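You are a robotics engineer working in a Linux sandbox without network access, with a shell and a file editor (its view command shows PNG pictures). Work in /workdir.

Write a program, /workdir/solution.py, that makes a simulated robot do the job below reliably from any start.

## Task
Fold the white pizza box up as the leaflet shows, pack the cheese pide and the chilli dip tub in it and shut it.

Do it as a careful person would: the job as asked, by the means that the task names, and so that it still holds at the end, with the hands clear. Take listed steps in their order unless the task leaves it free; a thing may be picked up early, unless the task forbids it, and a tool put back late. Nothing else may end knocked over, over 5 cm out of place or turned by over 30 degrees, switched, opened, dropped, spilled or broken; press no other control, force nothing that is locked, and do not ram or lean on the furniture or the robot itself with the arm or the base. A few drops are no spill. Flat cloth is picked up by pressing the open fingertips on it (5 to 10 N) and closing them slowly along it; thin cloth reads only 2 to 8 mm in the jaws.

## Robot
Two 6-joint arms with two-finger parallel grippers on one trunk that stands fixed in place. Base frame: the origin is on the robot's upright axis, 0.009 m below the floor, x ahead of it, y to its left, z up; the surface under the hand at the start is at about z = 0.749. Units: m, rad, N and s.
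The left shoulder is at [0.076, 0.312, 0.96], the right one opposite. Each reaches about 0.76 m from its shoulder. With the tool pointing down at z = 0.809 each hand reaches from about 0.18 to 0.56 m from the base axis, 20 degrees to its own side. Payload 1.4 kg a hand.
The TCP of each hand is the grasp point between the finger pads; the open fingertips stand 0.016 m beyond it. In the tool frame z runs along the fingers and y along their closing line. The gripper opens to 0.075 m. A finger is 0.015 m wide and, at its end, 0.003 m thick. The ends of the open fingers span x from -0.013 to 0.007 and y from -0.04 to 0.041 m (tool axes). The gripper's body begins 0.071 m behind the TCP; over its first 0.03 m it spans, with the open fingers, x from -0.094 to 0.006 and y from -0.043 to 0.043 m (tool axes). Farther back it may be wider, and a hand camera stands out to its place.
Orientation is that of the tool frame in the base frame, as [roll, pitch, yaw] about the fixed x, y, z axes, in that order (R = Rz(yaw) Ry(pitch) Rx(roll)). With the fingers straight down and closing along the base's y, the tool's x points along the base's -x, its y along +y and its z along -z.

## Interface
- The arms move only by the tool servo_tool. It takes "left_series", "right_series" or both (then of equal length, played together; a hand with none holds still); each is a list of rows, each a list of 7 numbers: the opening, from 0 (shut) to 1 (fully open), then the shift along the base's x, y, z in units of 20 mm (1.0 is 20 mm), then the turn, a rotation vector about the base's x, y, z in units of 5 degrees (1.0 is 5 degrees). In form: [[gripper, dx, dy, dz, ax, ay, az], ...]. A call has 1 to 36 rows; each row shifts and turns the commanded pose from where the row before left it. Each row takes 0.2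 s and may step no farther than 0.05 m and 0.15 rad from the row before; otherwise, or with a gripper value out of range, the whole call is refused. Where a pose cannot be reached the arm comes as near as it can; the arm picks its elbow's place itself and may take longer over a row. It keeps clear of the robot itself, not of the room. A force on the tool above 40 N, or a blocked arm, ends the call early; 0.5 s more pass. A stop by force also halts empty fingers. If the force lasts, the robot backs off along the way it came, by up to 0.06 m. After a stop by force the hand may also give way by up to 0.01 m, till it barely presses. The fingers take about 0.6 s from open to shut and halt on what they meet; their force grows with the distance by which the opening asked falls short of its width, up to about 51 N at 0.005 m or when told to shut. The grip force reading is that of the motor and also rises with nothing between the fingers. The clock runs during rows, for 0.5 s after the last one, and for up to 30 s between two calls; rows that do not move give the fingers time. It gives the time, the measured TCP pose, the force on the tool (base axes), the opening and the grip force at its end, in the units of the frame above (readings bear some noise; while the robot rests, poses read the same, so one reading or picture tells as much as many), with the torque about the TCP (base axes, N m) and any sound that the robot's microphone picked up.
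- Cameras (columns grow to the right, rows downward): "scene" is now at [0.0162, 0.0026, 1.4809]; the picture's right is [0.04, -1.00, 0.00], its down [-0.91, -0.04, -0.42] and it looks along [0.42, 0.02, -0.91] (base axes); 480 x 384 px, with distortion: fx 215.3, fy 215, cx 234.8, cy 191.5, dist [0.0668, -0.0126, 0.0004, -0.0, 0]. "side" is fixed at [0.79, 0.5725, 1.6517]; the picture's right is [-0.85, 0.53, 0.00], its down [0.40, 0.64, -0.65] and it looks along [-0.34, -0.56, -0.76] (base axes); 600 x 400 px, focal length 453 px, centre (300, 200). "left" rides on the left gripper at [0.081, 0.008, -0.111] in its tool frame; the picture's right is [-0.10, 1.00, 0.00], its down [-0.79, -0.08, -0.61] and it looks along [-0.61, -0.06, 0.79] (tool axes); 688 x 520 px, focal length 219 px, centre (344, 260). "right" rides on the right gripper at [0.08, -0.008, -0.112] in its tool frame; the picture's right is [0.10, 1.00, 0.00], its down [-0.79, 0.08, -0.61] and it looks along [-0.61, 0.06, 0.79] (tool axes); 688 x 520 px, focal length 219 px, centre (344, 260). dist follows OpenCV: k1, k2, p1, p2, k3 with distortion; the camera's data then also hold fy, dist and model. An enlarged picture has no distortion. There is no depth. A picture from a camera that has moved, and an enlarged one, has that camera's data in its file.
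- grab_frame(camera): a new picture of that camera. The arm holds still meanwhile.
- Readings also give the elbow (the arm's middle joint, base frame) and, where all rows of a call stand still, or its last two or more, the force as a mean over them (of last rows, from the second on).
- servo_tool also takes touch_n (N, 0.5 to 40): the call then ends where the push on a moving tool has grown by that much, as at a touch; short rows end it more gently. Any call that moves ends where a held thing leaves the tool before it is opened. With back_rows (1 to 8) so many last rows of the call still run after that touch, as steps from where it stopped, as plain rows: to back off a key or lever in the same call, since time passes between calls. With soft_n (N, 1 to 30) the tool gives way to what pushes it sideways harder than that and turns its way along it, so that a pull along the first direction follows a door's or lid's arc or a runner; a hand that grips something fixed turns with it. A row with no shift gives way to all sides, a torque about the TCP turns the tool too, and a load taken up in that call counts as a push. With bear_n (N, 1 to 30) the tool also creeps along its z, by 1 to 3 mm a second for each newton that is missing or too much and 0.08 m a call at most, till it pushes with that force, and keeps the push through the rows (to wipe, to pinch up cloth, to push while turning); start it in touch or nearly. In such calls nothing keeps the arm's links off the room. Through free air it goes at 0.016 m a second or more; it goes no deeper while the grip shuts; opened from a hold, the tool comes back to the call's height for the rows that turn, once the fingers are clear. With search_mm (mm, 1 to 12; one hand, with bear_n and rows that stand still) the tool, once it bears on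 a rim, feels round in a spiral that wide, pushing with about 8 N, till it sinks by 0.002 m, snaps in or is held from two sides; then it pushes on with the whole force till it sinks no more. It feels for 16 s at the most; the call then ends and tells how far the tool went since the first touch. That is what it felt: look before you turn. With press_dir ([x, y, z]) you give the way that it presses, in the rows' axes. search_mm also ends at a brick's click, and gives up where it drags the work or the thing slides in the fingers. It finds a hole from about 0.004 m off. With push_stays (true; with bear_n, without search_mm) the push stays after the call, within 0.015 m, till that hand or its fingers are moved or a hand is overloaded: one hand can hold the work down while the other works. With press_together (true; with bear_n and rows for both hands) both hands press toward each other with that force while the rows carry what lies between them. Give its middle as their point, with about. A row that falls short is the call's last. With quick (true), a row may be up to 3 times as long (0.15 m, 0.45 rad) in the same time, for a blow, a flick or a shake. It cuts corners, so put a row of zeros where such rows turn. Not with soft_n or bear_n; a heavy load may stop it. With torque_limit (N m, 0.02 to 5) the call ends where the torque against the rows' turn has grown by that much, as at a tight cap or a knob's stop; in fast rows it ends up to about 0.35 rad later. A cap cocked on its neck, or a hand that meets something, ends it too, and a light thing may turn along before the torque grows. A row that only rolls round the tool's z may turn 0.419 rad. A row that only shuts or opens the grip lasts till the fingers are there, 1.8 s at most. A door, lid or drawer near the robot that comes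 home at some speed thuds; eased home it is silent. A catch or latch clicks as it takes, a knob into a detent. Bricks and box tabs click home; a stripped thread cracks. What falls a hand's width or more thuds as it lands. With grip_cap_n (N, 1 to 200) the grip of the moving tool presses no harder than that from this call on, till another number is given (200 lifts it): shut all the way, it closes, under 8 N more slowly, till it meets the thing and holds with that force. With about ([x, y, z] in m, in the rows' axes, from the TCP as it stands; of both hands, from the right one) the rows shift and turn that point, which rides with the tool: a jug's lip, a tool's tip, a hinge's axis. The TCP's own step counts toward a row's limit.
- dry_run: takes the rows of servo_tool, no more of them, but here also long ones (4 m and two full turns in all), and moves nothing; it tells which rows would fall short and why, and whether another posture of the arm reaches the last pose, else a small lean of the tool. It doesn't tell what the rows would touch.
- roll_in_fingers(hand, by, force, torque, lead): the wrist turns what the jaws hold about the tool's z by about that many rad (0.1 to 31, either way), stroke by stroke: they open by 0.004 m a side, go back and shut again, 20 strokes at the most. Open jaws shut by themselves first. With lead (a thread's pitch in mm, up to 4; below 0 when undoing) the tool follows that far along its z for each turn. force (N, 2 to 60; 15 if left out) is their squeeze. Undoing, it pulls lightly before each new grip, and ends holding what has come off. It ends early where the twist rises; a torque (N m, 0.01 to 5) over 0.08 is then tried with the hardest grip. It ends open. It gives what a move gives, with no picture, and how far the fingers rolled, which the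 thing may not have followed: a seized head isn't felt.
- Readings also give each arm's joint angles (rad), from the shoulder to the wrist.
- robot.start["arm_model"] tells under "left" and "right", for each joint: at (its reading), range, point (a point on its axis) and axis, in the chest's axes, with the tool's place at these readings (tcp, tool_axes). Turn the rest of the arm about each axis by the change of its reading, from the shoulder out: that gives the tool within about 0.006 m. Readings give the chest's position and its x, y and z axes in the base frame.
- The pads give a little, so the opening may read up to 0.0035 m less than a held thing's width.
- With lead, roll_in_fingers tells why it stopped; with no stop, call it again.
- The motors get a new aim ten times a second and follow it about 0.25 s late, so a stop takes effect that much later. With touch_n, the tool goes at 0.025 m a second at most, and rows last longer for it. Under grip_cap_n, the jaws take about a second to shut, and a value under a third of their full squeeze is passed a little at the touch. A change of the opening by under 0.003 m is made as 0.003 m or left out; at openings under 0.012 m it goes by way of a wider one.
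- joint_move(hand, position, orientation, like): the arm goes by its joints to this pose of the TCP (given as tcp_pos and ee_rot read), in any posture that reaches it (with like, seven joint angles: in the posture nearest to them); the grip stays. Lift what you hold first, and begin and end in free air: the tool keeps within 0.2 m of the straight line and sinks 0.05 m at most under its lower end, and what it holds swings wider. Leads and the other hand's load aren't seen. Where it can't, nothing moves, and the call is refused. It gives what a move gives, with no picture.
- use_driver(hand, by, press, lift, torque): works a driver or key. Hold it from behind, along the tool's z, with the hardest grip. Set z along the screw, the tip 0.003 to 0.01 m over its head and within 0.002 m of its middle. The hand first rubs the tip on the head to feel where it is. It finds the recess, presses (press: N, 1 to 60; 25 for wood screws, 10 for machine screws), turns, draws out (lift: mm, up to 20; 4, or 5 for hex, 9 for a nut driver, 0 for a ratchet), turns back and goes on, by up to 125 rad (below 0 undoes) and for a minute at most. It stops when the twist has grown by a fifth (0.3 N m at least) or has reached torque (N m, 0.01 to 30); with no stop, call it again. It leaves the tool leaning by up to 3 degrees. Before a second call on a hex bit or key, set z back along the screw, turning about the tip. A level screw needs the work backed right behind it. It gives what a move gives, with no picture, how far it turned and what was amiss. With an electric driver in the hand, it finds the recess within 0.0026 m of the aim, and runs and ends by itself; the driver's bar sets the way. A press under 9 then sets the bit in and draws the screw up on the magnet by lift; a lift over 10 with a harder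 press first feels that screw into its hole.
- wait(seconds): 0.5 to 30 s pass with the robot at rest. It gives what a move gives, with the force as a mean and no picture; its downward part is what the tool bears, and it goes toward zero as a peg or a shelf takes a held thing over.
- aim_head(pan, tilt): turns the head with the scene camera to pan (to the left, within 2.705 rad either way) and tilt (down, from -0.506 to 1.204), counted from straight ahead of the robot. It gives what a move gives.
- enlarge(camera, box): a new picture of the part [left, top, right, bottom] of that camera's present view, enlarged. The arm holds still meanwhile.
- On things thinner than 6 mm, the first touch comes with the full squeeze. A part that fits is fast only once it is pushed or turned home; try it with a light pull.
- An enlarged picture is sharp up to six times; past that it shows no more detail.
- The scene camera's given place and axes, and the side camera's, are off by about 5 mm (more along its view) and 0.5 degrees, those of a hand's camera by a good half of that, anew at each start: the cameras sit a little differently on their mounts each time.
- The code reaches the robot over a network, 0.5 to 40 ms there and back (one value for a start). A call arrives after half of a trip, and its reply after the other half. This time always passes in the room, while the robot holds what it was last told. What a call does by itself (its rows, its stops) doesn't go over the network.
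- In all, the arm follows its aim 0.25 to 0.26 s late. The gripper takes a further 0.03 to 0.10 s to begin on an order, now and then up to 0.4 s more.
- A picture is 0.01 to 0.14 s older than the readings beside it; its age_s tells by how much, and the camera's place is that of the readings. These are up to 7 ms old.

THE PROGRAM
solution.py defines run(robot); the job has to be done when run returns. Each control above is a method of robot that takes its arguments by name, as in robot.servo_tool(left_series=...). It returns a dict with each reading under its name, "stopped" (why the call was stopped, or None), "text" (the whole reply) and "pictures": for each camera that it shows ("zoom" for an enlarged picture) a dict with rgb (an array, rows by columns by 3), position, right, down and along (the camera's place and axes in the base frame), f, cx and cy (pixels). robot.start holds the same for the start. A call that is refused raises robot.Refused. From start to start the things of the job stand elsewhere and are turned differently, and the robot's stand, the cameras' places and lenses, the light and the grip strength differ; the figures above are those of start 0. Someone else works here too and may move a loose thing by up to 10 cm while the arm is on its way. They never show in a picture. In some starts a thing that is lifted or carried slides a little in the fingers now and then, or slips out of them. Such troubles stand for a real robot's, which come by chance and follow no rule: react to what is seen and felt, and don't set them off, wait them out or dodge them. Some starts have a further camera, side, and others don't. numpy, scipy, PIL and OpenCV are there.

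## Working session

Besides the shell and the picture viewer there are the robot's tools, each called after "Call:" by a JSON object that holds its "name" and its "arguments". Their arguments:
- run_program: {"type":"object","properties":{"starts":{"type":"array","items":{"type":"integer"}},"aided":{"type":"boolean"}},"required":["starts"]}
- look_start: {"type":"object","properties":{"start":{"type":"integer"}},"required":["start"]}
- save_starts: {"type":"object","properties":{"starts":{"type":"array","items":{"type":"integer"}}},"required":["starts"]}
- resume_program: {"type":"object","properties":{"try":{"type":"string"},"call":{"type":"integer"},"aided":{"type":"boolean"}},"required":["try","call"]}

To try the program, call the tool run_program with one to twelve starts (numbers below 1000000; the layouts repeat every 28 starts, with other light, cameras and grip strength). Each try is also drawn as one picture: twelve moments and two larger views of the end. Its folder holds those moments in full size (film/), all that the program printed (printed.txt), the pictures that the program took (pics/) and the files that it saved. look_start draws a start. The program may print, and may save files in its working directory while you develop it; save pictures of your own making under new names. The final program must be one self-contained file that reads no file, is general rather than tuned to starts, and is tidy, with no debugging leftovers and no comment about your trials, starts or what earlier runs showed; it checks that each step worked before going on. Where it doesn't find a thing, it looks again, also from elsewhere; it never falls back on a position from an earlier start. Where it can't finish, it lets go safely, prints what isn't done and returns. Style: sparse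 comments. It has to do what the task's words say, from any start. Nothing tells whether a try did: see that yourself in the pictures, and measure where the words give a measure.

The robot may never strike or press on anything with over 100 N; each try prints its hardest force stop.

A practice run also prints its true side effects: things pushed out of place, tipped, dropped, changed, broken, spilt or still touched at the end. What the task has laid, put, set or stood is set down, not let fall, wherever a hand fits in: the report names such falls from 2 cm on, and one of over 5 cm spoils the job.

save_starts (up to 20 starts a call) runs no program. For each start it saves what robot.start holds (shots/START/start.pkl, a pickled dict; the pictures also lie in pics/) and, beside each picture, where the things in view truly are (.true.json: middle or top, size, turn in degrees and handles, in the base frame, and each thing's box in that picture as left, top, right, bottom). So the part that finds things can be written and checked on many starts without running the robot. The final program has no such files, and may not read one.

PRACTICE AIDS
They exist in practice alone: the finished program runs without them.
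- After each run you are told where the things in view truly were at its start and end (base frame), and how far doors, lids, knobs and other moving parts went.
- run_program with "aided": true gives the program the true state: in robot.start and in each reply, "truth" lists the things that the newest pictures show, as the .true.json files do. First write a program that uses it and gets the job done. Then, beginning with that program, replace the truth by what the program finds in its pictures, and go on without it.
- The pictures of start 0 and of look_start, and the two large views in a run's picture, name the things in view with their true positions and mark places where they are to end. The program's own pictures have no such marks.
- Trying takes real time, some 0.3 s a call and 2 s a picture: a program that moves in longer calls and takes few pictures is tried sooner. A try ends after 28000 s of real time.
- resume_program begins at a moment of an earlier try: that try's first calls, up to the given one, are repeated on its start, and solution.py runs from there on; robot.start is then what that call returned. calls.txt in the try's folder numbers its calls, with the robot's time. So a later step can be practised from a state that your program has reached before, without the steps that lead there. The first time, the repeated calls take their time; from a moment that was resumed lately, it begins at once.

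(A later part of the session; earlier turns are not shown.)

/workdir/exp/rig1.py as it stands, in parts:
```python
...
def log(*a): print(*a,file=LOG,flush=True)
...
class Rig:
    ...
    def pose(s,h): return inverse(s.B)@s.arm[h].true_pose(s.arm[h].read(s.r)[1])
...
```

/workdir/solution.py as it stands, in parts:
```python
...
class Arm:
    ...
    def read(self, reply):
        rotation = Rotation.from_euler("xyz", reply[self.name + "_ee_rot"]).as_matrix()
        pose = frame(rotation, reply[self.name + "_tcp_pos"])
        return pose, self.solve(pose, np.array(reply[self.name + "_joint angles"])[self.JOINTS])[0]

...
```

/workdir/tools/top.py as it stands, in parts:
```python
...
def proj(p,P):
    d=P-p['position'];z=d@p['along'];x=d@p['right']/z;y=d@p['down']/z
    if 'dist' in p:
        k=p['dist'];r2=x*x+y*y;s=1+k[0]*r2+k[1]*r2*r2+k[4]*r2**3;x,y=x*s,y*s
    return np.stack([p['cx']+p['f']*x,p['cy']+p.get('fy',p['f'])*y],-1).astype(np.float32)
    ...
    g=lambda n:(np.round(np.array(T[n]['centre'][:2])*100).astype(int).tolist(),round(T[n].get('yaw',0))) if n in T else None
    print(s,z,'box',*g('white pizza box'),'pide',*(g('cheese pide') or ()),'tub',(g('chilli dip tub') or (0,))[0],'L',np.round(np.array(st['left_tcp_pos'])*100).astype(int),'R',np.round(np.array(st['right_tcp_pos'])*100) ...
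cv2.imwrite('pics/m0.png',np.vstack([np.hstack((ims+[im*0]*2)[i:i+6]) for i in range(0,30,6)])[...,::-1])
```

```bash
cd /workdir && cat > src/10_math.py <<'E'
from collections import namedtuple
from itertools import product

import cv2
import numpy as np
from scipy.optimize import least_squares
from scipy.spatial import cKDTree
from scipy.spatial.transform import Rotation

MM = 0.001
EX, EY, EZ = np.eye(3)
rad, deg, norm = np.radians, np.degrees, np.linalg.norm


class Failed(Exception):
    pass


def mm(*values):
    return MM * np.array(values, float)


def turn(vector):
    return Rotation.from_rotvec(vector).as_matrix()


def rotvec(matrix):
    return Rotation.from_matrix(matrix).as_rotvec()


def unit(v):
    return v / np.maximum(norm(v, axis=-1, keepdims=True), 1e-12)


def dot(a, b):
    return (a * b).sum(-1)


def wrap(angle):
    return (angle + np.pi) % (2 * np.pi) - np.pi


def heading(angle):
    return np.stack([np.cos(angle), np.sin(angle), 0 * angle], -1)


def bearing(v):
    return np.arctan2(v[..., 1], v[..., 0])


def frame(rotation, position):
    T = np.zeros(np.broadcast_shapes(np.shape(rotation)[:-2], np.shape(position)[:-1]) + (4, 4))
    T[..., :3, :3], T[..., :3, 3], T[..., 3, 3] = rotation, position, 1
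    return T


def level(position, yaw):
    return frame(turn(np.multiply.outer(yaw, EZ)), position)


def inverse(T):
    return np.linalg.inv(T)


def apply(T, points):
    return np.einsum("...ij,...j->...i", T[..., :3, :3], points) + T[..., :3, 3]


def twist(x):
    return frame(turn(x[3:]), x[:3])


def difference(A, B):
    spin = rotvec(A[..., :3, :3] @ np.swapaxes(B[..., :3, :3], -1, -2))
    return np.concatenate([A[..., :3, 3] - B[..., :3, 3], spin], -1)


def nudged(T, x):
    return frame(turn(x[..., 3:6]) @ T[..., :3, :3], T[..., :3, 3] + x[..., :3])


E
cat > src/20_arm.py <<'E'
class Arm:
    """Kinematics and shape of one arm, as its motors read it and as it truly stands."""

    OFFSET, UPPER, FORE, CRANK, LINK = 0.02, 0.264, 0.2522, 0.2401, 0.074
    KNUCKLE = mm(-44, 0, -166.3)
    # Errors: joint zeros, joint sag per N m, shoulder mount, camera mount.
    USUAL = np.r_[[0] * 6, 0.001, 0.0015, 0.008, 0.013, [0] * 12]
    SPREAD = np.r_[[0.05] * 6, 0.002, 0.003, 0.006, 0.006, [0.008] * 3, [0.015] * 3, [0.003] * 3, [0.006] * 3]

    def __init__(self, start, name):
        model = start["arm_model"][name]
        self.name = name
        self.side = 1 if name == "right" else -1
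        self.shoulder = np.r_[model["point"][0][:2], start["chest position"][2]]
        self.limits = np.delete(model["range"], 2, axis=0)
        self.errors = self.USUAL.copy()
        self.sightings = []

    def chain(self, q):
        """The tool's pose, and a point and the direction of each joint's axis."""
        q1, q2, q3, q4, q5, q6 = np.moveaxis(np.asarray(q)[..., None], -2, 0)
        out = heading(-q1[..., 0])
        across = np.cross(EZ, out)

        def link(angle):
            return out * np.sin(angle) + EZ * np.cos(angle)

        pitch = q2 + q3 + q4
        root = self.shoulder + self.OFFSET * out
        elbow = root + self.UPPER * link(q2)
        wrist = elbow + self.FORE * link(q2 + q3 - self.CRANK)
        knuckle = wrist + self.LINK * link(pitch)
        swing = link(pitch - np.pi / 2)
        z = link(pitch) * np.sin(q5) - across * np.cos(q5)
        x = np.cross(z, swing) * np.sin(q6) - swing * np.cos(q6)
        R = np.stack([x, np.cross(z, x), z], -1)
        points = np.stack([self.shoulder + 0 * out, root, elbow, wrist, knuckle, knuckle], -2)
        axes = np.stack([0 * out - EZ, across, across, across, swing, -z], -2)
        return frame(R, knuckle - R @ self.KNUCKLE), points, axes

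    def solve(self, T):
        """Joint angles for a pose as read, and their margin (negative out of reach)."""
        x, z = T[..., :3, 0], T[..., :3, 2]
        knuckle = apply(T, self.KNUCKLE) - self.shoulder
        out = heading(bearing(knuckle))
        q5 = np.arccos(np.clip(dot(z, np.cross(out, EZ)), -1, 1))
        pitch = np.arctan2(dot(z, out), z[..., 2]) % (2 * np.pi)
        reach = dot(knuckle, out) - self.OFFSET - self.LINK * np.sin(pitch)
        height = knuckle[..., 2] - self.LINK * np.cos(pitch)
        stretch = (reach ** 2 + height ** 2 - self.UPPER ** 2 - self.FORE ** 2) / (2 * self.UPPER * self.FORE)
        bend = np.arccos(np.clip(stretch, -1, 1))
        q2 = np.arctan2(reach, height) - np.arctan2(self.FORE * np.sin(bend), self.UPPER + self.FORE * np.cos(bend))
        q3 = bend + self.CRANK
        swing = EZ * np.sin(pitch)[..., None] - out * np.cos(pitch)[..., None]
        q6 = np.arctan2(dot(x, np.cross(z, swing)), -dot(x, swing))
        q = np.stack([-bearing(knuckle), q2, q3, pitch - q2 - q3, q5, q6], -1)
        margin = np.minimum(q - self.limits[:, 0], self.limits[:, 1] - q).min(-1)
        return q, np.minimum(margin, 2 * (0.95 - stretch))

    def load(self, q):
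        T, p, axes = self.chain(q)
        p = np.moveaxis(p, -2, 0)
        centres = [(p[1] + p[2]) / 2, (p[2] + p[3]) / 2, p[4] + 0.04 * axes[..., 4, :],
                   p[4] + 0.035 * T[..., :3, 2], p[4] + 0.075 * T[..., :3, 2]]
        parts = list(zip([12.7, 9.8, 4.4, 3.9, 6.9], centres))
        levers = np.stack([sum(w * (c - p[j]) for w, c in parts[j - 1:]) for j in range(1, 5)], -2)
        return np.cross(levers, axes[..., 1:5, :])[..., 2]

    def true_pose(self, q, errors=None):
        e = self.errors if errors is None else errors
        bent = q + e[:6]
        bent[..., 1:5] += e[6:10] * self.load(q)
        mount = frame(np.eye(3), self.shoulder)
        return mount @ twist(e[10:16]) @ inverse(mount) @ self.chain(bent)[0]

    def joints_for(self, goal):
        """Joint readings at which the tool truly has this pose, and their margin."""
        asked = goal
        for _ in range(4):
            q = self.solve(asked)[0]
            asked = goal @ inverse(self.true_pose(q)) @ self.chain(q)[0]
        return self.solve(asked)

    def calibrate(self):
        """Fit the errors to the sightings: (joints, camera on tool, box in camera, true box, weights)."""
        q, mounts, seen, true, weights = map(np.array, zip(*self.sightings))

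        def residuals(x):
            e = self.USUAL + x * self.SPREAD
            misses = difference(self.true_pose(q, e) @ mounts @ twist(e[16:]) @ seen, true)
            return np.r_[(np.einsum("nij,nj->ni", weights, misses) * trust[:, None]).ravel(), x]

        trust = np.ones(len(q))
        x = (self.errors - self.USUAL) / self.SPREAD
        for _ in range(4):
            fit = least_squares(residuals, x, max_nfev=4)
            x = fit.x
            misses = norm(fit.fun[:-len(x)].reshape(-1, 6), axis=1) / trust
            trust = 1 / np.hypot(1, misses / max(3, np.median(misses)))
        self.errors = self.USUAL + x * self.SPREAD
        return misses

    def balls(self, q, gaps):
        """Balls that fill the arm at each posture: centres, radii, and height above the fingertips."""
        rows = []
        for finger in (1, -1):
            for z, back, r in ((14, -8, 2), (7, -11, 3), (0, -14, 4), (-8, -18, 5), (-17, -23, 6), (-30, -32, 8),
                               (-45, -48, 11), (-60, -92, 12)):
                rows += [(x, finger * r, z, r, finger) for x in np.linspace(6 - r, back + r, 3 if z > -50 else 5)]
        rows += [(x, y, -83, 12, 0) for x in np.linspace(-6, -82, 4) for y in (-31, 0, 31)]
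        rows += [(-44, 0, z, 30, 0) for z in np.linspace(-110, -175, 4)]
        rows += [(x, -self.side * x / 10, -125, 7, 0) for x in range(0, 71, 14)] + [(90, -9 * self.side, -123, 18, 0)]
        rows = np.array(rows, float)
        T, p, axes = self.chain(q)
        true = self.true_pose(q)
        hand = apply(true[:, None], MM * rows[:, :3] + np.multiply.outer(np.outer(gaps, rows[:, 4]) / 2, EY))
        hump = p[:, 2] + 0.05 * np.cross(unit(p[:, 3] - p[:, 2]), axes[:, 2])
        links = [p[:, 4] + s * axes[:, 4] for s in (0.04, 0.06)] + [p[:, 3] + s * axes[:, 3] for s in (-0.015, 0.015)]
        links += list(np.linspace(p[:, 3], hump, 8)) + list(np.linspace(p[:, 2], p[:, 1], 7)[:4])
        links = apply((true @ inverse(T))[:, None], np.stack(links, 1))
        count = links.shape[1]
        return (np.concatenate([hand, links], 1), MM * np.r_[rows[:, 3], [30] * count],
                MM * np.r_[16 - rows[:, 2], [250] * count])


E
cat > src/30_box.py <<'E'
CARD = 0.003
Panel = namedtuple("Panel", "parent corners pivot out axis")


def sided(side, name):
    return ("right " if side > 0 else "left ") + name


def lay_out():
    """The blank's panels, lying flat: x to the right, y toward the lid. A panel's first edge is its crease."""
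    def across(near, far):
        return [(-near[0], near[1]), near, far, (-far[0], far[1])]

    shapes = {"base": (None, across((121.5, -71.5), (121.5, 71.5))),
              "front": ("base", across((123, -71.5), (123, -116.5))),
              "rim": ("front", across((118.5, -116.5), (118.5, -123.4))),
              "inner": ("rim", across((118.5, -123.4), (115.8, -165.1))),
              "back": ("base", across((121.2, 71.5), (121.2, 116.5))),
              "lid": ("back", across((117.5, 116.5), (117.5, 249.5))),
              "flap": ("lid", across((111.6, 249.5), (100.2, 285.4)))}
    for s in (1, -1):
        for name, parent, corners in (
                ("side", "base", [(121.5, -68.2), (121.5, 68.2), (166.5, 68.2), (166.5, -68.2)]),
                ("front ear", sided(s, "side"),
                 [(125.3, -68.2), (164.4, -68.2), (164.4, -105.7), (154.7, -125.6), (125.3, -125.6)]),
                ("back ear", sided(s, "side"),
                 [(125.3, 68.2), (164.4, 68.2), (164.4, 101.1), (154.1, 120.8), (125.3, 120.8)]),
                ("wing", "lid", [(117.5, 123.5), (117.5, 242.3), (153.7, 227.9), (153.7, 163.7), (146, 148.6),
                                 (139, 137.9), (130, 128.7), (124.5, 125)])):
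            shapes[sided(s, name)] = (parent, [(s * x, y) for x, y in corners])
    panels = {}
    for name, (parent, corners) in shapes.items():
        corners = np.c_[MM * np.array(corners), np.full(len(corners), CARD / 2)]
        out = np.cross(unit(corners[1] - corners[0]), EZ)
        pivot = corners[:2].mean(0)
        if out @ (corners[2] - pivot) > 0:
            corners = corners[::-1]
        else:
            out = -out
        panels[name] = Panel(parent, corners, pivot, out, np.cross(out, EZ))
    return panels


PANELS = lay_out()
NAMES = list(PANELS)


def within(corners, points, grow=0.0):
    outward = unit(np.cross(np.roll(corners, -1, 0) - corners, EZ))
    return (points @ outward.T - dot(corners, outward) < grow).all(-1)


def carries(name, other):
    return other is not None and (other == name or carries(name, PANELS[other].parent))


def sample_edges(step=0.004):
    """Points along the panels' edges: owner, place, outward direction, and whether the card is cut there."""
    found = []
    slots = [np.c_[mm((x, -66.8), (x, -61.6), (x + 36.8, -61.6), (x + 36.8, -66.8)), [CARD / 2] * 4]
             for x in (-85.8, 49)]
    for owner, corners, hole in [(i, p.corners, False) for i, p in enumerate(PANELS.values())] + [
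            (0, slot, True) for slot in slots]:
        for a, b in zip(corners, np.roll(corners, -1, 0)):
            out, count = unit(np.cross(b - a, EZ)), int(norm(b - a) / step)
            for point in a + np.outer((np.arange(count) + 0.5) / count, b - a):
                if NAMES[owner] == "inner" and out[1] < -0.9 and 0.05 < abs(point[0]) < 0.085:
                    point = point + 0.0031 * out
                joined = any(within(p.corners, point + 0.0005 * out) for p in PANELS.values())
                found.append((owner, point, out, hole or not joined))
    return map(np.array, zip(*found))


EDGE_OWNER, EDGE_POINT, EDGE_OUT, EDGE_CUT = sample_edges()
CARRIED = np.array([[carries(a, b) for b in NAMES] for a in NAMES])
GRID = np.array(list(product(np.arange(-0.164, 0.17, 0.008), np.arange(-0.16, 0.29, 0.008), [CARD / 2])))
FACE_POINTS = [np.r_[GRID[within(p.corners, GRID)], EDGE_POINT[EDGE_OWNER == i]] for i, p in enumerate(PANELS.values())]


class Box:
    """Where the box lies, and how far each panel is folded (degrees)."""

    def __init__(self, pose, angles=None):
        self.pose = pose
        self.angles = {**dict.fromkeys(NAMES, 0.0), **(angles or {})}
        frames = {None: pose}
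        for name, p in PANELS.items():
            R = turn(p.axis * rad(self.angles[name]))
            frames[name] = frames[p.parent] @ frame(R, p.pivot - R @ p.pivot)
        self.frames = np.array([frames[name] for name in NAMES])
        self.centre, self.yaw = pose[:3, 3], bearing(pose[:3, 0])

    def __getitem__(self, name):
        return self.angles[name]

    def folded(self, angles):
        return Box(self.pose, {**self.angles, **angles})

    def frame_of(self, name):
        return self.frames[NAMES.index(name)]

    def cloud(self, without=()):
        return np.vstack([apply(T, points) for name, T, points in zip(NAMES, self.frames, FACE_POINTS)
                          if not any(carries(other, name) for other in without)])

    def depths(self, eye, points):
        """Where the line of sight through each point meets each panel: 1 at the point, inf if it misses."""
        found = []
        for T, panel in zip(inverse(self.frames), PANELS.values()):
            origin = apply(T, eye)
            rays = apply(T, points) - origin
            depth = (CARD * (origin[2] > 0) - origin[2]) / (rays[:, 2] + 1e-12)
            hit = (depth > 0) & within(panel.corners, origin + rays * depth[:, None], 0.0003)
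            found.append(np.where(hit, depth, np.inf))
        return np.array(found)

    def outline(self, eye):
        """The edges at which white card is seen to end: index, place and outward direction."""
        T = self.frames[EDGE_OWNER]
        normal, out = T[:, :3, 2], np.einsum("nij,nj->ni", T[:, :3, :3], EDGE_OUT)
        points = apply(T, EDGE_POINT)
        sight = unit(eye - points)
        facing = dot(normal, sight)
        points = points + normal * np.sign(facing)[:, None] * CARD / 2
        seen = (self.depths(eye, points - 0.001 * out).min(0) > 0.999) & (abs(facing) > 0.08)
        band = dot(out, sight) > 0.25
        against_table = np.isinf(self.depths(eye, points + 0.003 * out).min(0))
        slot = (EDGE_OWNER == 0) & EDGE_CUT
        keep = np.flatnonzero(seen & ((EDGE_CUT & band) | (against_table & ~band) | slot))
        return keep, points[keep], out[keep]


E
cat > src/40_vision.py <<'E'
class View:
    """A picture and the camera that took it."""

    def __init__(self, picture, correction=np.eye(4)):
        axes = turn(rotvec(np.array([picture["right"], picture["down"], picture["along"]]).T))
        self.given = frame(axes, picture["position"])
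        self.pose = correction @ self.given
        self.focal = np.array([picture["f"], picture.get("fy", picture["f"])])
        self.middle = np.array([picture["cx"], picture["cy"]])
        self.distortion = picture.get("dist", [0] * 5)
        self.rgb = cv2.GaussianBlur(np.asarray(picture["rgb"], np.float32), (0, 0), 0.7) + 8
        r, g, b = self.rgb.transpose(2, 0, 1)
        greenness = 1 - np.maximum(r, b) / g
        self.green = ((greenness > 0.06) & (g > 1.15 * b) & (g > 30)).astype(np.float32)
        self.white = ((self.rgb.min(2) > 0.68 * self.rgb.max(2)) & (b > 85)) * (1 - self.green)
        self.paleness = np.log(b) - 2 * np.clip(greenness, 0, 0.25)

    @property
    def eye(self):
        return self.pose[:3, 3]

    def project(self, points):
        p = (points - self.eye) @ self.pose[:3, :3]
        xy = np.clip(p[..., :2] / np.maximum(p[..., 2:], 1e-3), -1.7, 1.7)
        r2 = dot(xy, xy)[..., None]
        k1, k2, _, _, k3 = self.distortion
        return self.middle + self.focal * xy * (1 + k1 * r2 + k2 * r2 ** 2 + k3 * r2 ** 3)

    def at(self, image, points):
        return sample(image, self.project(points))


def sample(image, pixels):
    grid = (pixels - 0.5).astype(np.float32).reshape(-1, pixels.shape[-2], 2)
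    return cv2.remap(image, grid, None, cv2.INTER_LINEAR).reshape(pixels.shape[:-1] + image.shape[2:])


def edge_profiles(view, box, offsets):
    """How sharply white card ends at these offsets (pixels) from each edge of the box's outline."""
    index, points, out = box.outline(view.eye)
    pixels = view.project(points)
    along = view.project(points + 0.001 * np.cross(out, box.frames[EDGE_OWNER[index], :3, 2])) - pixels
    normal = unit(along[:, ::-1] * [-1, 1])
    normal *= np.sign(dot(normal, view.project(points + 0.001 * out) - pixels))[:, None]
    n = normal[:, None]
    line = pixels[:, None] + n * offsets[:, None]
    inside = ((line > 5) & (line < np.array(view.white.shape[::-1]) - 5)).all(-1)
    step = sample(view.paleness, line - n) - sample(view.paleness, line + n)
    step *= sample(view.rgb[..., 2].copy(), line) / (sample(view.rgb[..., 2].copy(), line - 2.5 * n) + 1)
    return index, points, pixels, normal, step * inside * (sample(view.white, line - 2.5 * n) > 0.5)


Fit = namedtuple("Fit", "box information share count")


def fit_box(views, box, spread, free=(), reaches=(8, 5, 3, 2, 2)):
    """Lay the box's outline on the edges in the views. Spread: how far its pose may be off; free: panels to turn."""
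    spreads = np.r_[spread, [rad(10) * (name in free) for name in NAMES]]
    x, first = np.zeros(len(spreads)), box
    for reach in reaches:
        slopes, misses, owners, expected = [], [], [], []
        pivots = apply(box.frames, np.array([p.pivot for p in PANELS.values()]))
        axes = np.einsum("nij,nj->ni", box.frames[:, :3, :3], [p.axis for p in PANELS.values()])
        offsets = np.arange(-reach, reach + 0.01, 0.25)
        for view in views:
            index, points, pixels, normal, step = edge_profiles(view, box, offsets)
            best = (step * (1 - 0.3 * (offsets / reach) ** 2)).argmax(1)
            good = (step.max(1) > 0.08) & (abs(offsets[best]) < reach)
            pull = np.stack([dot(view.project(points + 1e-4 * e) - pixels, normal) for e in np.eye(3)], 1) / 1e-4
            swing = dot(np.cross(axes, points[:, None] - pivots), pull[:, None]) * CARRIED.T[EDGE_OWNER[index]]
            slopes.append(np.c_[pull, np.cross(points - box.centre, pull), swing][good])
            misses.append(offsets[best][good])
            owners.append(EDGE_OWNER[index][good])
            expected.append(EDGE_OWNER[index])
        slopes, misses, owners, expected = map(np.concatenate, (slopes, misses, owners, expected))
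        J, change = slopes * spreads, np.zeros(len(x))
        for scale in np.geomspace(reach, reach / 5, 5):
            trust = 1 / (1 + ((misses - J @ change) / scale) ** 2) / max(1, reach / 3) ** 2
            change = np.linalg.solve(J.T * trust @ J + np.eye(len(x)), J.T * trust @ misses - x)
        x += change
        moved = x * spreads
        box = Box(nudged(first.pose, moved), {name: first[name] + a for name, a in zip(NAMES, deg(moved[6:]))})
    count = np.bincount(owners[abs(misses - J @ change) < 1], minlength=len(NAMES))
    share = count / np.maximum(np.bincount(expected, minlength=len(NAMES)), 1)
    return Fit(box, slopes.T * trust @ slopes, dict(zip(NAMES, share)), count.sum())


class Plan:
    """The table from above, on a grid."""

    CELL = 0.004

    def __init__(self, view, height):
        self.origin = np.array([0, -0.8, height])
        self.points = self.place(np.moveaxis(np.mgrid[:250, :400], 0, -1))
        self.rgb, self.green, self.white = (view.at(image, self.points) for image in (view.rgb, view.green, view.white))

    def place(self, cells):
        return self.origin + self.CELL * np.asarray(cells) @ np.eye(2, 3)

    def cells(self, points):
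        return np.clip(np.round((points - self.origin)[..., :2] / self.CELL), 0, [249, 399]).astype(int)

    def at(self, image, points):
        return image[tuple(np.moveaxis(self.cells(points), -1, 0))]


def covers(points, grow=0.0):
    return np.any([within(p.corners, points, grow) for p in PANELS.values()], axis=0)


def find_blank(view, height):
    plan = Plan(view, height)
    patch = np.moveaxis(np.mgrid[-82:83, -82:83, :1], 0, -1)[:, :, 0] * plan.CELL
    shape = 2 * covers(patch, 0.001).astype(np.float32) - covers(patch, 0.025)
    shape[covers(patch, -0.02)] = 0.3
    best = (-np.inf,)
    for yaw in range(0, 360, 4):
        template = cv2.warpAffine(shape, cv2.getRotationMatrix2D((82, 82), yaw, 1), shape.shape)
        score = cv2.filter2D(plan.white - plan.green, -1, template, borderType=cv2.BORDER_CONSTANT)
        best = max(best, (score.max(), np.unravel_index(score.argmax(), score.shape), yaw))
    return Box(level(plan.place(best[1]), rad(best[2])))


def roughly_seen(view, box, span):
    """The box as it would have to stand if the camera's direction, off by up to span degrees, were right."""
    _, points, out = box.outline(view.eye)
    turns = turn(rad(list(product(np.linspace(-span, span, 7), repeat=3))))
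    moves = frame(turns, view.eye - turns @ view.eye)
    inner, outer = (apply(moves[:, None], points + s * out) for s in (-0.008, 0.008))
    score = dot(view.at(view.white, inner), view.at(view.green, outer))
    return Box(moves[score.argmax()] @ box.pose, box.angles)


E
cat > tools/env.py <<'E'
import pickle,json,glob,time,sys,os
for f in sorted(glob.glob('/workdir/src/*.py')): exec(compile(open(f).read(),f,'exec'))
np.set_printoptions(precision=2,suppress=True,linewidth=170)
def truth(s):
    T={}
    for f in glob.glob(f'/workdir/shots/{s}/pics/*.true.json'):
        for t in json.load(open(f))['things']: T[t['name']]=t
    return T
def start(s): return pickle.load(open(f'/workdir/shots/{s}/start.pkl','rb'))
def pic(f):
    p=json.load(open(f[:-4]+'.json'));p['rgb']=cv2.imread(f)[...,::-1].copy();return p
def draw(view,box,k=2):
    im=cv2.resize((view.rgb-8).clip(0,255).astype(np.uint8),None,fx=k,fy=k)
    for u in view.project(box.outline(view.eye)[1])*k: cv2.circle(im,tuple(int(x) for x in u),1,(255,0,0),-1)
    return im
def save(ims,cols=2,f='/workdir/pics/m0.png'):
    h=max(i.shape[0] for i in ims);w=max(i.shape[1] for i in ims);M=np.zeros((h*-(-len(ims)//cols),w*cols,3),np.uint8)
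    for k,i in enumerate(ims): M[k//cols*h:,k%cols*w:][:i.shape[0],:i.shape[1]]=i
    cv2.imwrite(f,M[...,::-1])
E
cat > /tmp/t.py <<'E'
exec(open('/workdir/tools/env.py').read())
t=time.time()
for s in range(28):
    st=start(s);b=truth(s)['white pizza box'];v=View(st['pictures']['scene'])
    b0=find_blank(v,.74);f=fit_box([v],b0,[.02,.02,.02,0,0,.1],reaches=(4,3,2,2))
    print(s,np.round((f.box.centre-b['centre'])*1000+[0,0,1.5]),round(deg(wrap(f.box.yaw-rad(b['yaw']))),1),f.count,end=' | ')
print(time.time()-t)
A=Arm(st,'left');T=frame(Rotation.from_euler('xyz',st['left_ee_rot']).as_matrix(),st['left_tcp_pos']);q,m=A.solve(T);print(q,st['left_joint angles'],difference(A.chain(q)[0],T))
d=pickle.load(open('runs/008_start13/data.pkl','rb'));print([type(x) for x in d['scene'][0]],d['scene'][0].keys() if isinstance(d['scene'][0],dict) else '');print(st['text'][:300])
E
python3 /tmp/t.py
```

```text
0 [7. 3. 8.] -0.1 379 | 1 [-9.  5.  9.] 0.8 333 | 2 [-6. -3. 12.] -0.0 366 | 3 [-8.  2. 10.] 0.4 405 | 4 [ 0. -2.  6.] -0.8 398 | 5 [ 0. -5. -6.] -0.3 376 | 6 [-3.  3.  8.] -0.1 432 | 7 [-8. -5.  9.] 0.4 390 | 8 [-1.  3. -4.] 0.3 420 | 9 [ 5. -2. -4.] -0.2 397 | 10 [-6. -2.  9.] -0.3 325 | 11 [-9. -5. 10.] -0.2 457 | 12 [-17. -10.  -7.] -1.0 303 | 13 [-5.  3. -6.] 0.3 348 | 14 [ 1. -5. 14.] 0.0 370 | 15 [-9.  6.  0.] 0.4 470 | 16 [ 7.  3. -3.] -0.2 372 | 17 [-4. -1.  5.] 0.2 499 | 18 [-2. -3.  5.] 0.4 490 | 19 [3. 2. 3.] 0.3 495 | 20 [-2. -1. -6.] -0.5 399 | 21 [11. -8.  2.] -0.7 439 | 22 [-5.  9. -2.] 1.0 476 | 23 [-1. -2. -7.] 0.2 432 | 24 [ -4. -10.  11.] -0.2 427 | 25 [-5. -2.  2.] 0.1 308 | 26 [-9. -6.  5.] 0.5 427 | 27 [-2. -4.  9.] 0.4 475 | 13.889238834381104
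[-0.16  0.21  1.61  1.32  1.57 -0.17] [-0.164, 0.211, 0.0, 1.613, 1.318, 1.574, -0.171] [-0.  0.  0. -0.  0. -0.]
[<class 'str'>, <class 'str'>, <class 'str'>, <class 'str'>, <class 'str'>, <class 'str'>, <class 'str'>, <class 'str'>, <class 'str'>] dict_keys(['position', 'right', 'down', 'along', 'f', 'cx', 'cy', 'age_s', 'rgb'])
time_s: 0.0
left_tcp_pos: [0.339, 0.3545, 0.9747]
left_ee_rot: [3.138, -0.002, 3.135]
left_ft_force: [1.0, 0.2, -1.0]
left_wrist_torque: [-0.02, 0.01, -0.01]
left_finger_gap: 0.075
left_finger_force: 0.1
left_joint angles: [-0.164, 0.211, 0.0, 1.613, 1.318, 1.574, -0.171]
left_elbow: [0.134, 0.3121,
```

```bash
cd /workdir && cat > /tmp/t.py <<'E'
exec(open('/workdir/tools/env.py').read())
for s in(13,19,22):
    d=pickle.load(open(f'runs/008_start{s}/data.pkl','rb'));E,c,B=pickle.load(open(f'exp/cal{s}.pkl','rb'));box=Box(frame(B,c))
    for p in d['scene'][:3]:
        v=View(p);f=fit_box([v],roughly_seen(v,box,1),[.01,.01,.01,.009,.009,.1],reaches=(8,5,3,2,2));print(round(p['f']),f.count,difference(f.box.pose,box.pose)*1000)
    for h in('left','right'):
        A=Arm(d['start'],h);t=time.time();P=[]
        for _,r,p,cmd in [o for o in d['obs'] if o[0]==h]:
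            T=frame(Rotation.from_euler('xyz',r[h+'_ee_rot']).as_matrix(),r[h+'_tcp_pos']);q=A.solve(T)[0];v=View(p);m=inverse(T)@v.given
            v.pose=A.true_pose(q)@m@twist(A.errors[16:])
            f=fit_box([v],roughly_seen(v,box,7 if len(A.sightings)<4 else 3),[.02]*3+[.1]*3,reaches=(14,8,5,3,2,2))
            tip=A.true_pose(q)[:3,3];P.append((f.count,round(1000*norm(apply(box.pose@inverse(f.box.pose),tip)-tip),1)))
            if f.count<60: continue
            C=np.linalg.inv(f.information[:6,:6]+np.eye(6)*100)+np.diag([.0004]*3+[.002]*3)**2
            A.sightings.append((q,m,inverse(v.pose)@f.box.pose,box.pose,np.linalg.cholesky(np.linalg.inv(C)).T));ms=A.calibrate()
        print(s,h,round(time.time()-t),' '.join(f'{a}:{b}' for a,b in P),'\n',np.round(np.sort(ms)[[len(ms)//2,-2,-1]],1),np.round(A.errors*1000).astype(int))
E
python3 /tmp/t.py
```

```text
650 491 [-4.77  4.02 -5.05  0.52  1.53  9.89]
1458 109 [-6.01  3.68 -2.26 -5.65  3.61  8.8 ]
1559 103 [-4.9   3.72 -4.37  5.98  7.38 12.42]
13 left 7 418:5.0 234:1.4 244:3.0 261:3.4 308:1.2 324:1.9 414:2.2 288:0.5 262:1.0 274:1.5 403:1.1 258:1.1 245:0.8 334:2.1 305:0.8 347:1.2 393:1.4 211:1.7 334:0.8 279:0.5 260:0.9 249:2.3 352:1.4 221:0.8 
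 [2.6 4.  4.5] [  4   5   4 -67  15  17   1   2   5  18 -12   1   2  -7 -20   0   0   1  -2  -2   1   1]
13 right 7 225:16.0 385:3.8 239:1.3 274:7.2 243:4.2 333:2.0 357:1.2 369:2.4 250:0.8 307:1.4 255:0.6 251:2.0 316:1.7 276:1.6 408:1.6 125:2.2 347:1.5 229:3.3 300:0.6 367:2.4 403:1.0 317:0.6 366:0.6 320:1.2 
 [ 3.   5.3 10.8] [ 20 -12  10 -41  86 -32   2   1   9  16  -8  -7  -5  -9 -30  -2  -1   4  -1   2  -1   0]
644 502 [ 3.34  2.35  0.28 -2.06 -8.13 -1.57]
1437 120 [ 2.19  1.95  2.86 -4.55 -5.12 -1.51]
1566 109 [ 2.81  2.19  1.46 -2.58 -8.09 -1.56]
19 left 7 415:11.5 332:7.1 247:5.1 356:2.3 327:1.9 390:1.3 282:1.3 168:1.1 338:0.8 369:1.3 264:11.2 347:0.8 422:3.2 370:0.8 323:1.1 291:0.9 262:1.2 258:2.8 363:1.5 229:1.6 399:1.0 358:1.0 249:1.2 367:1.4 
 [ 2.9  4.8 29.2] [  2  22  -8  44   4 -44   1   1   9  17  11   0  -5 -10 -30   0   3  -2  -6   1   0  -1]
19 right 7 312:9.3 301:2.5 231:3.7 465:4.5 250:1.5 338:1.5 345:2.5 321:2.3 251:1.7 332:1.2 257:1.4 256:0.9 301:1.1 312:1.4 170:2.2 414:1.2 174:1.6 254:1.2 325:1.4 242:2.4 293:0.7 345:1.4 373:0.3 314:0.8 
 [2.7 4.7 5. ] [-12  -2   6  -8 -38 -55   1   1  10  16   1   0  -3   8 -20   1   0   2   2   6  -2  -1]
655 499 [-4.34 10.   -3.12  3.05  0.49  8.83]
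1463 118 [-5.85  9.52 -0.99  8.26 10.94 11.04]
1587 107 [-4.06  9.14 -3.55 16.77  4.95 13.12]
22 left 7 410:7.9 333:3.9 361:0.3 398:3.9 333:2.3 122:1.0 298:1.9 137:0.7 393:0.8 340:2.0 376:1.5 435:1.1 242:1.1 309:0.6 375:0.5 303:1.8 365:2.3 255:1.5 426:0.2 246:1.1 193:1.9 325:1.5 462:0.9 402:0.7 
 [2.5 5.1 6. ] [  5  10   9   4  26  11   1   0   7  14   5  -2  -2  -6 -24   0  -1  -1  -5   4   0   1]
22 right 7 411:13.0 273:4.8 253:2.2 338:1.5 297:1.6 149:2.8 378:1.2 108:5.1 317:1.1 354:1.2 250:1.9 275:0.9 355:2.0 403:1.8 304:0.9 458:1.9 242:3.0 315:1.3 341:0.6 211:0.8 316:1.6 377:0.3 290:1.4 390:1.9 
 [3.  6.9 9.3] [  5 -17   4  41  35   6   2   1  11  13  12  -4  -7   2 -17   0  -3   2  -1   1  -5  -2]
```

```bash
cd /workdir && cat > /tmp/t.py <<'E'
exec(open('/workdir/tools/env.py').read())
ims=[]
for name,k,n in(('chilli dip tub',.06,12),('cheese pide',.14,12)):
  c=0
  for s in(14,3,9,16,8,25,22,4,19,17,27):
    st=start(s);t=truth(s)[name]
    for cam in('scene','left','right'):
        v=View(st['pictures'][cam]);P=np.array(t['centre'])+[0,0,t['size'][2]/2];u=v.project(P)
        if not(60<u[0]<v.rgb.shape[1]-60 and 40<u[1]<300) or c>=n or (cam!='scene' and norm(P-v.eye)>.45): continue
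        G=P+np.stack([*np.mgrid[k:-k:150j,k:-k:150j],np.zeros((150,150))],-1);im=(v.at(v.rgb,G)-8).clip(0,255).astype(np.uint8);cv2.putText(im,f'{s}{cam[0]}',(2,12),0,.4,(0,0,255));ims.append(im);c+=1
save(ims,8)
E
python3 /tmp/t.py
```

```text
(no output)
```

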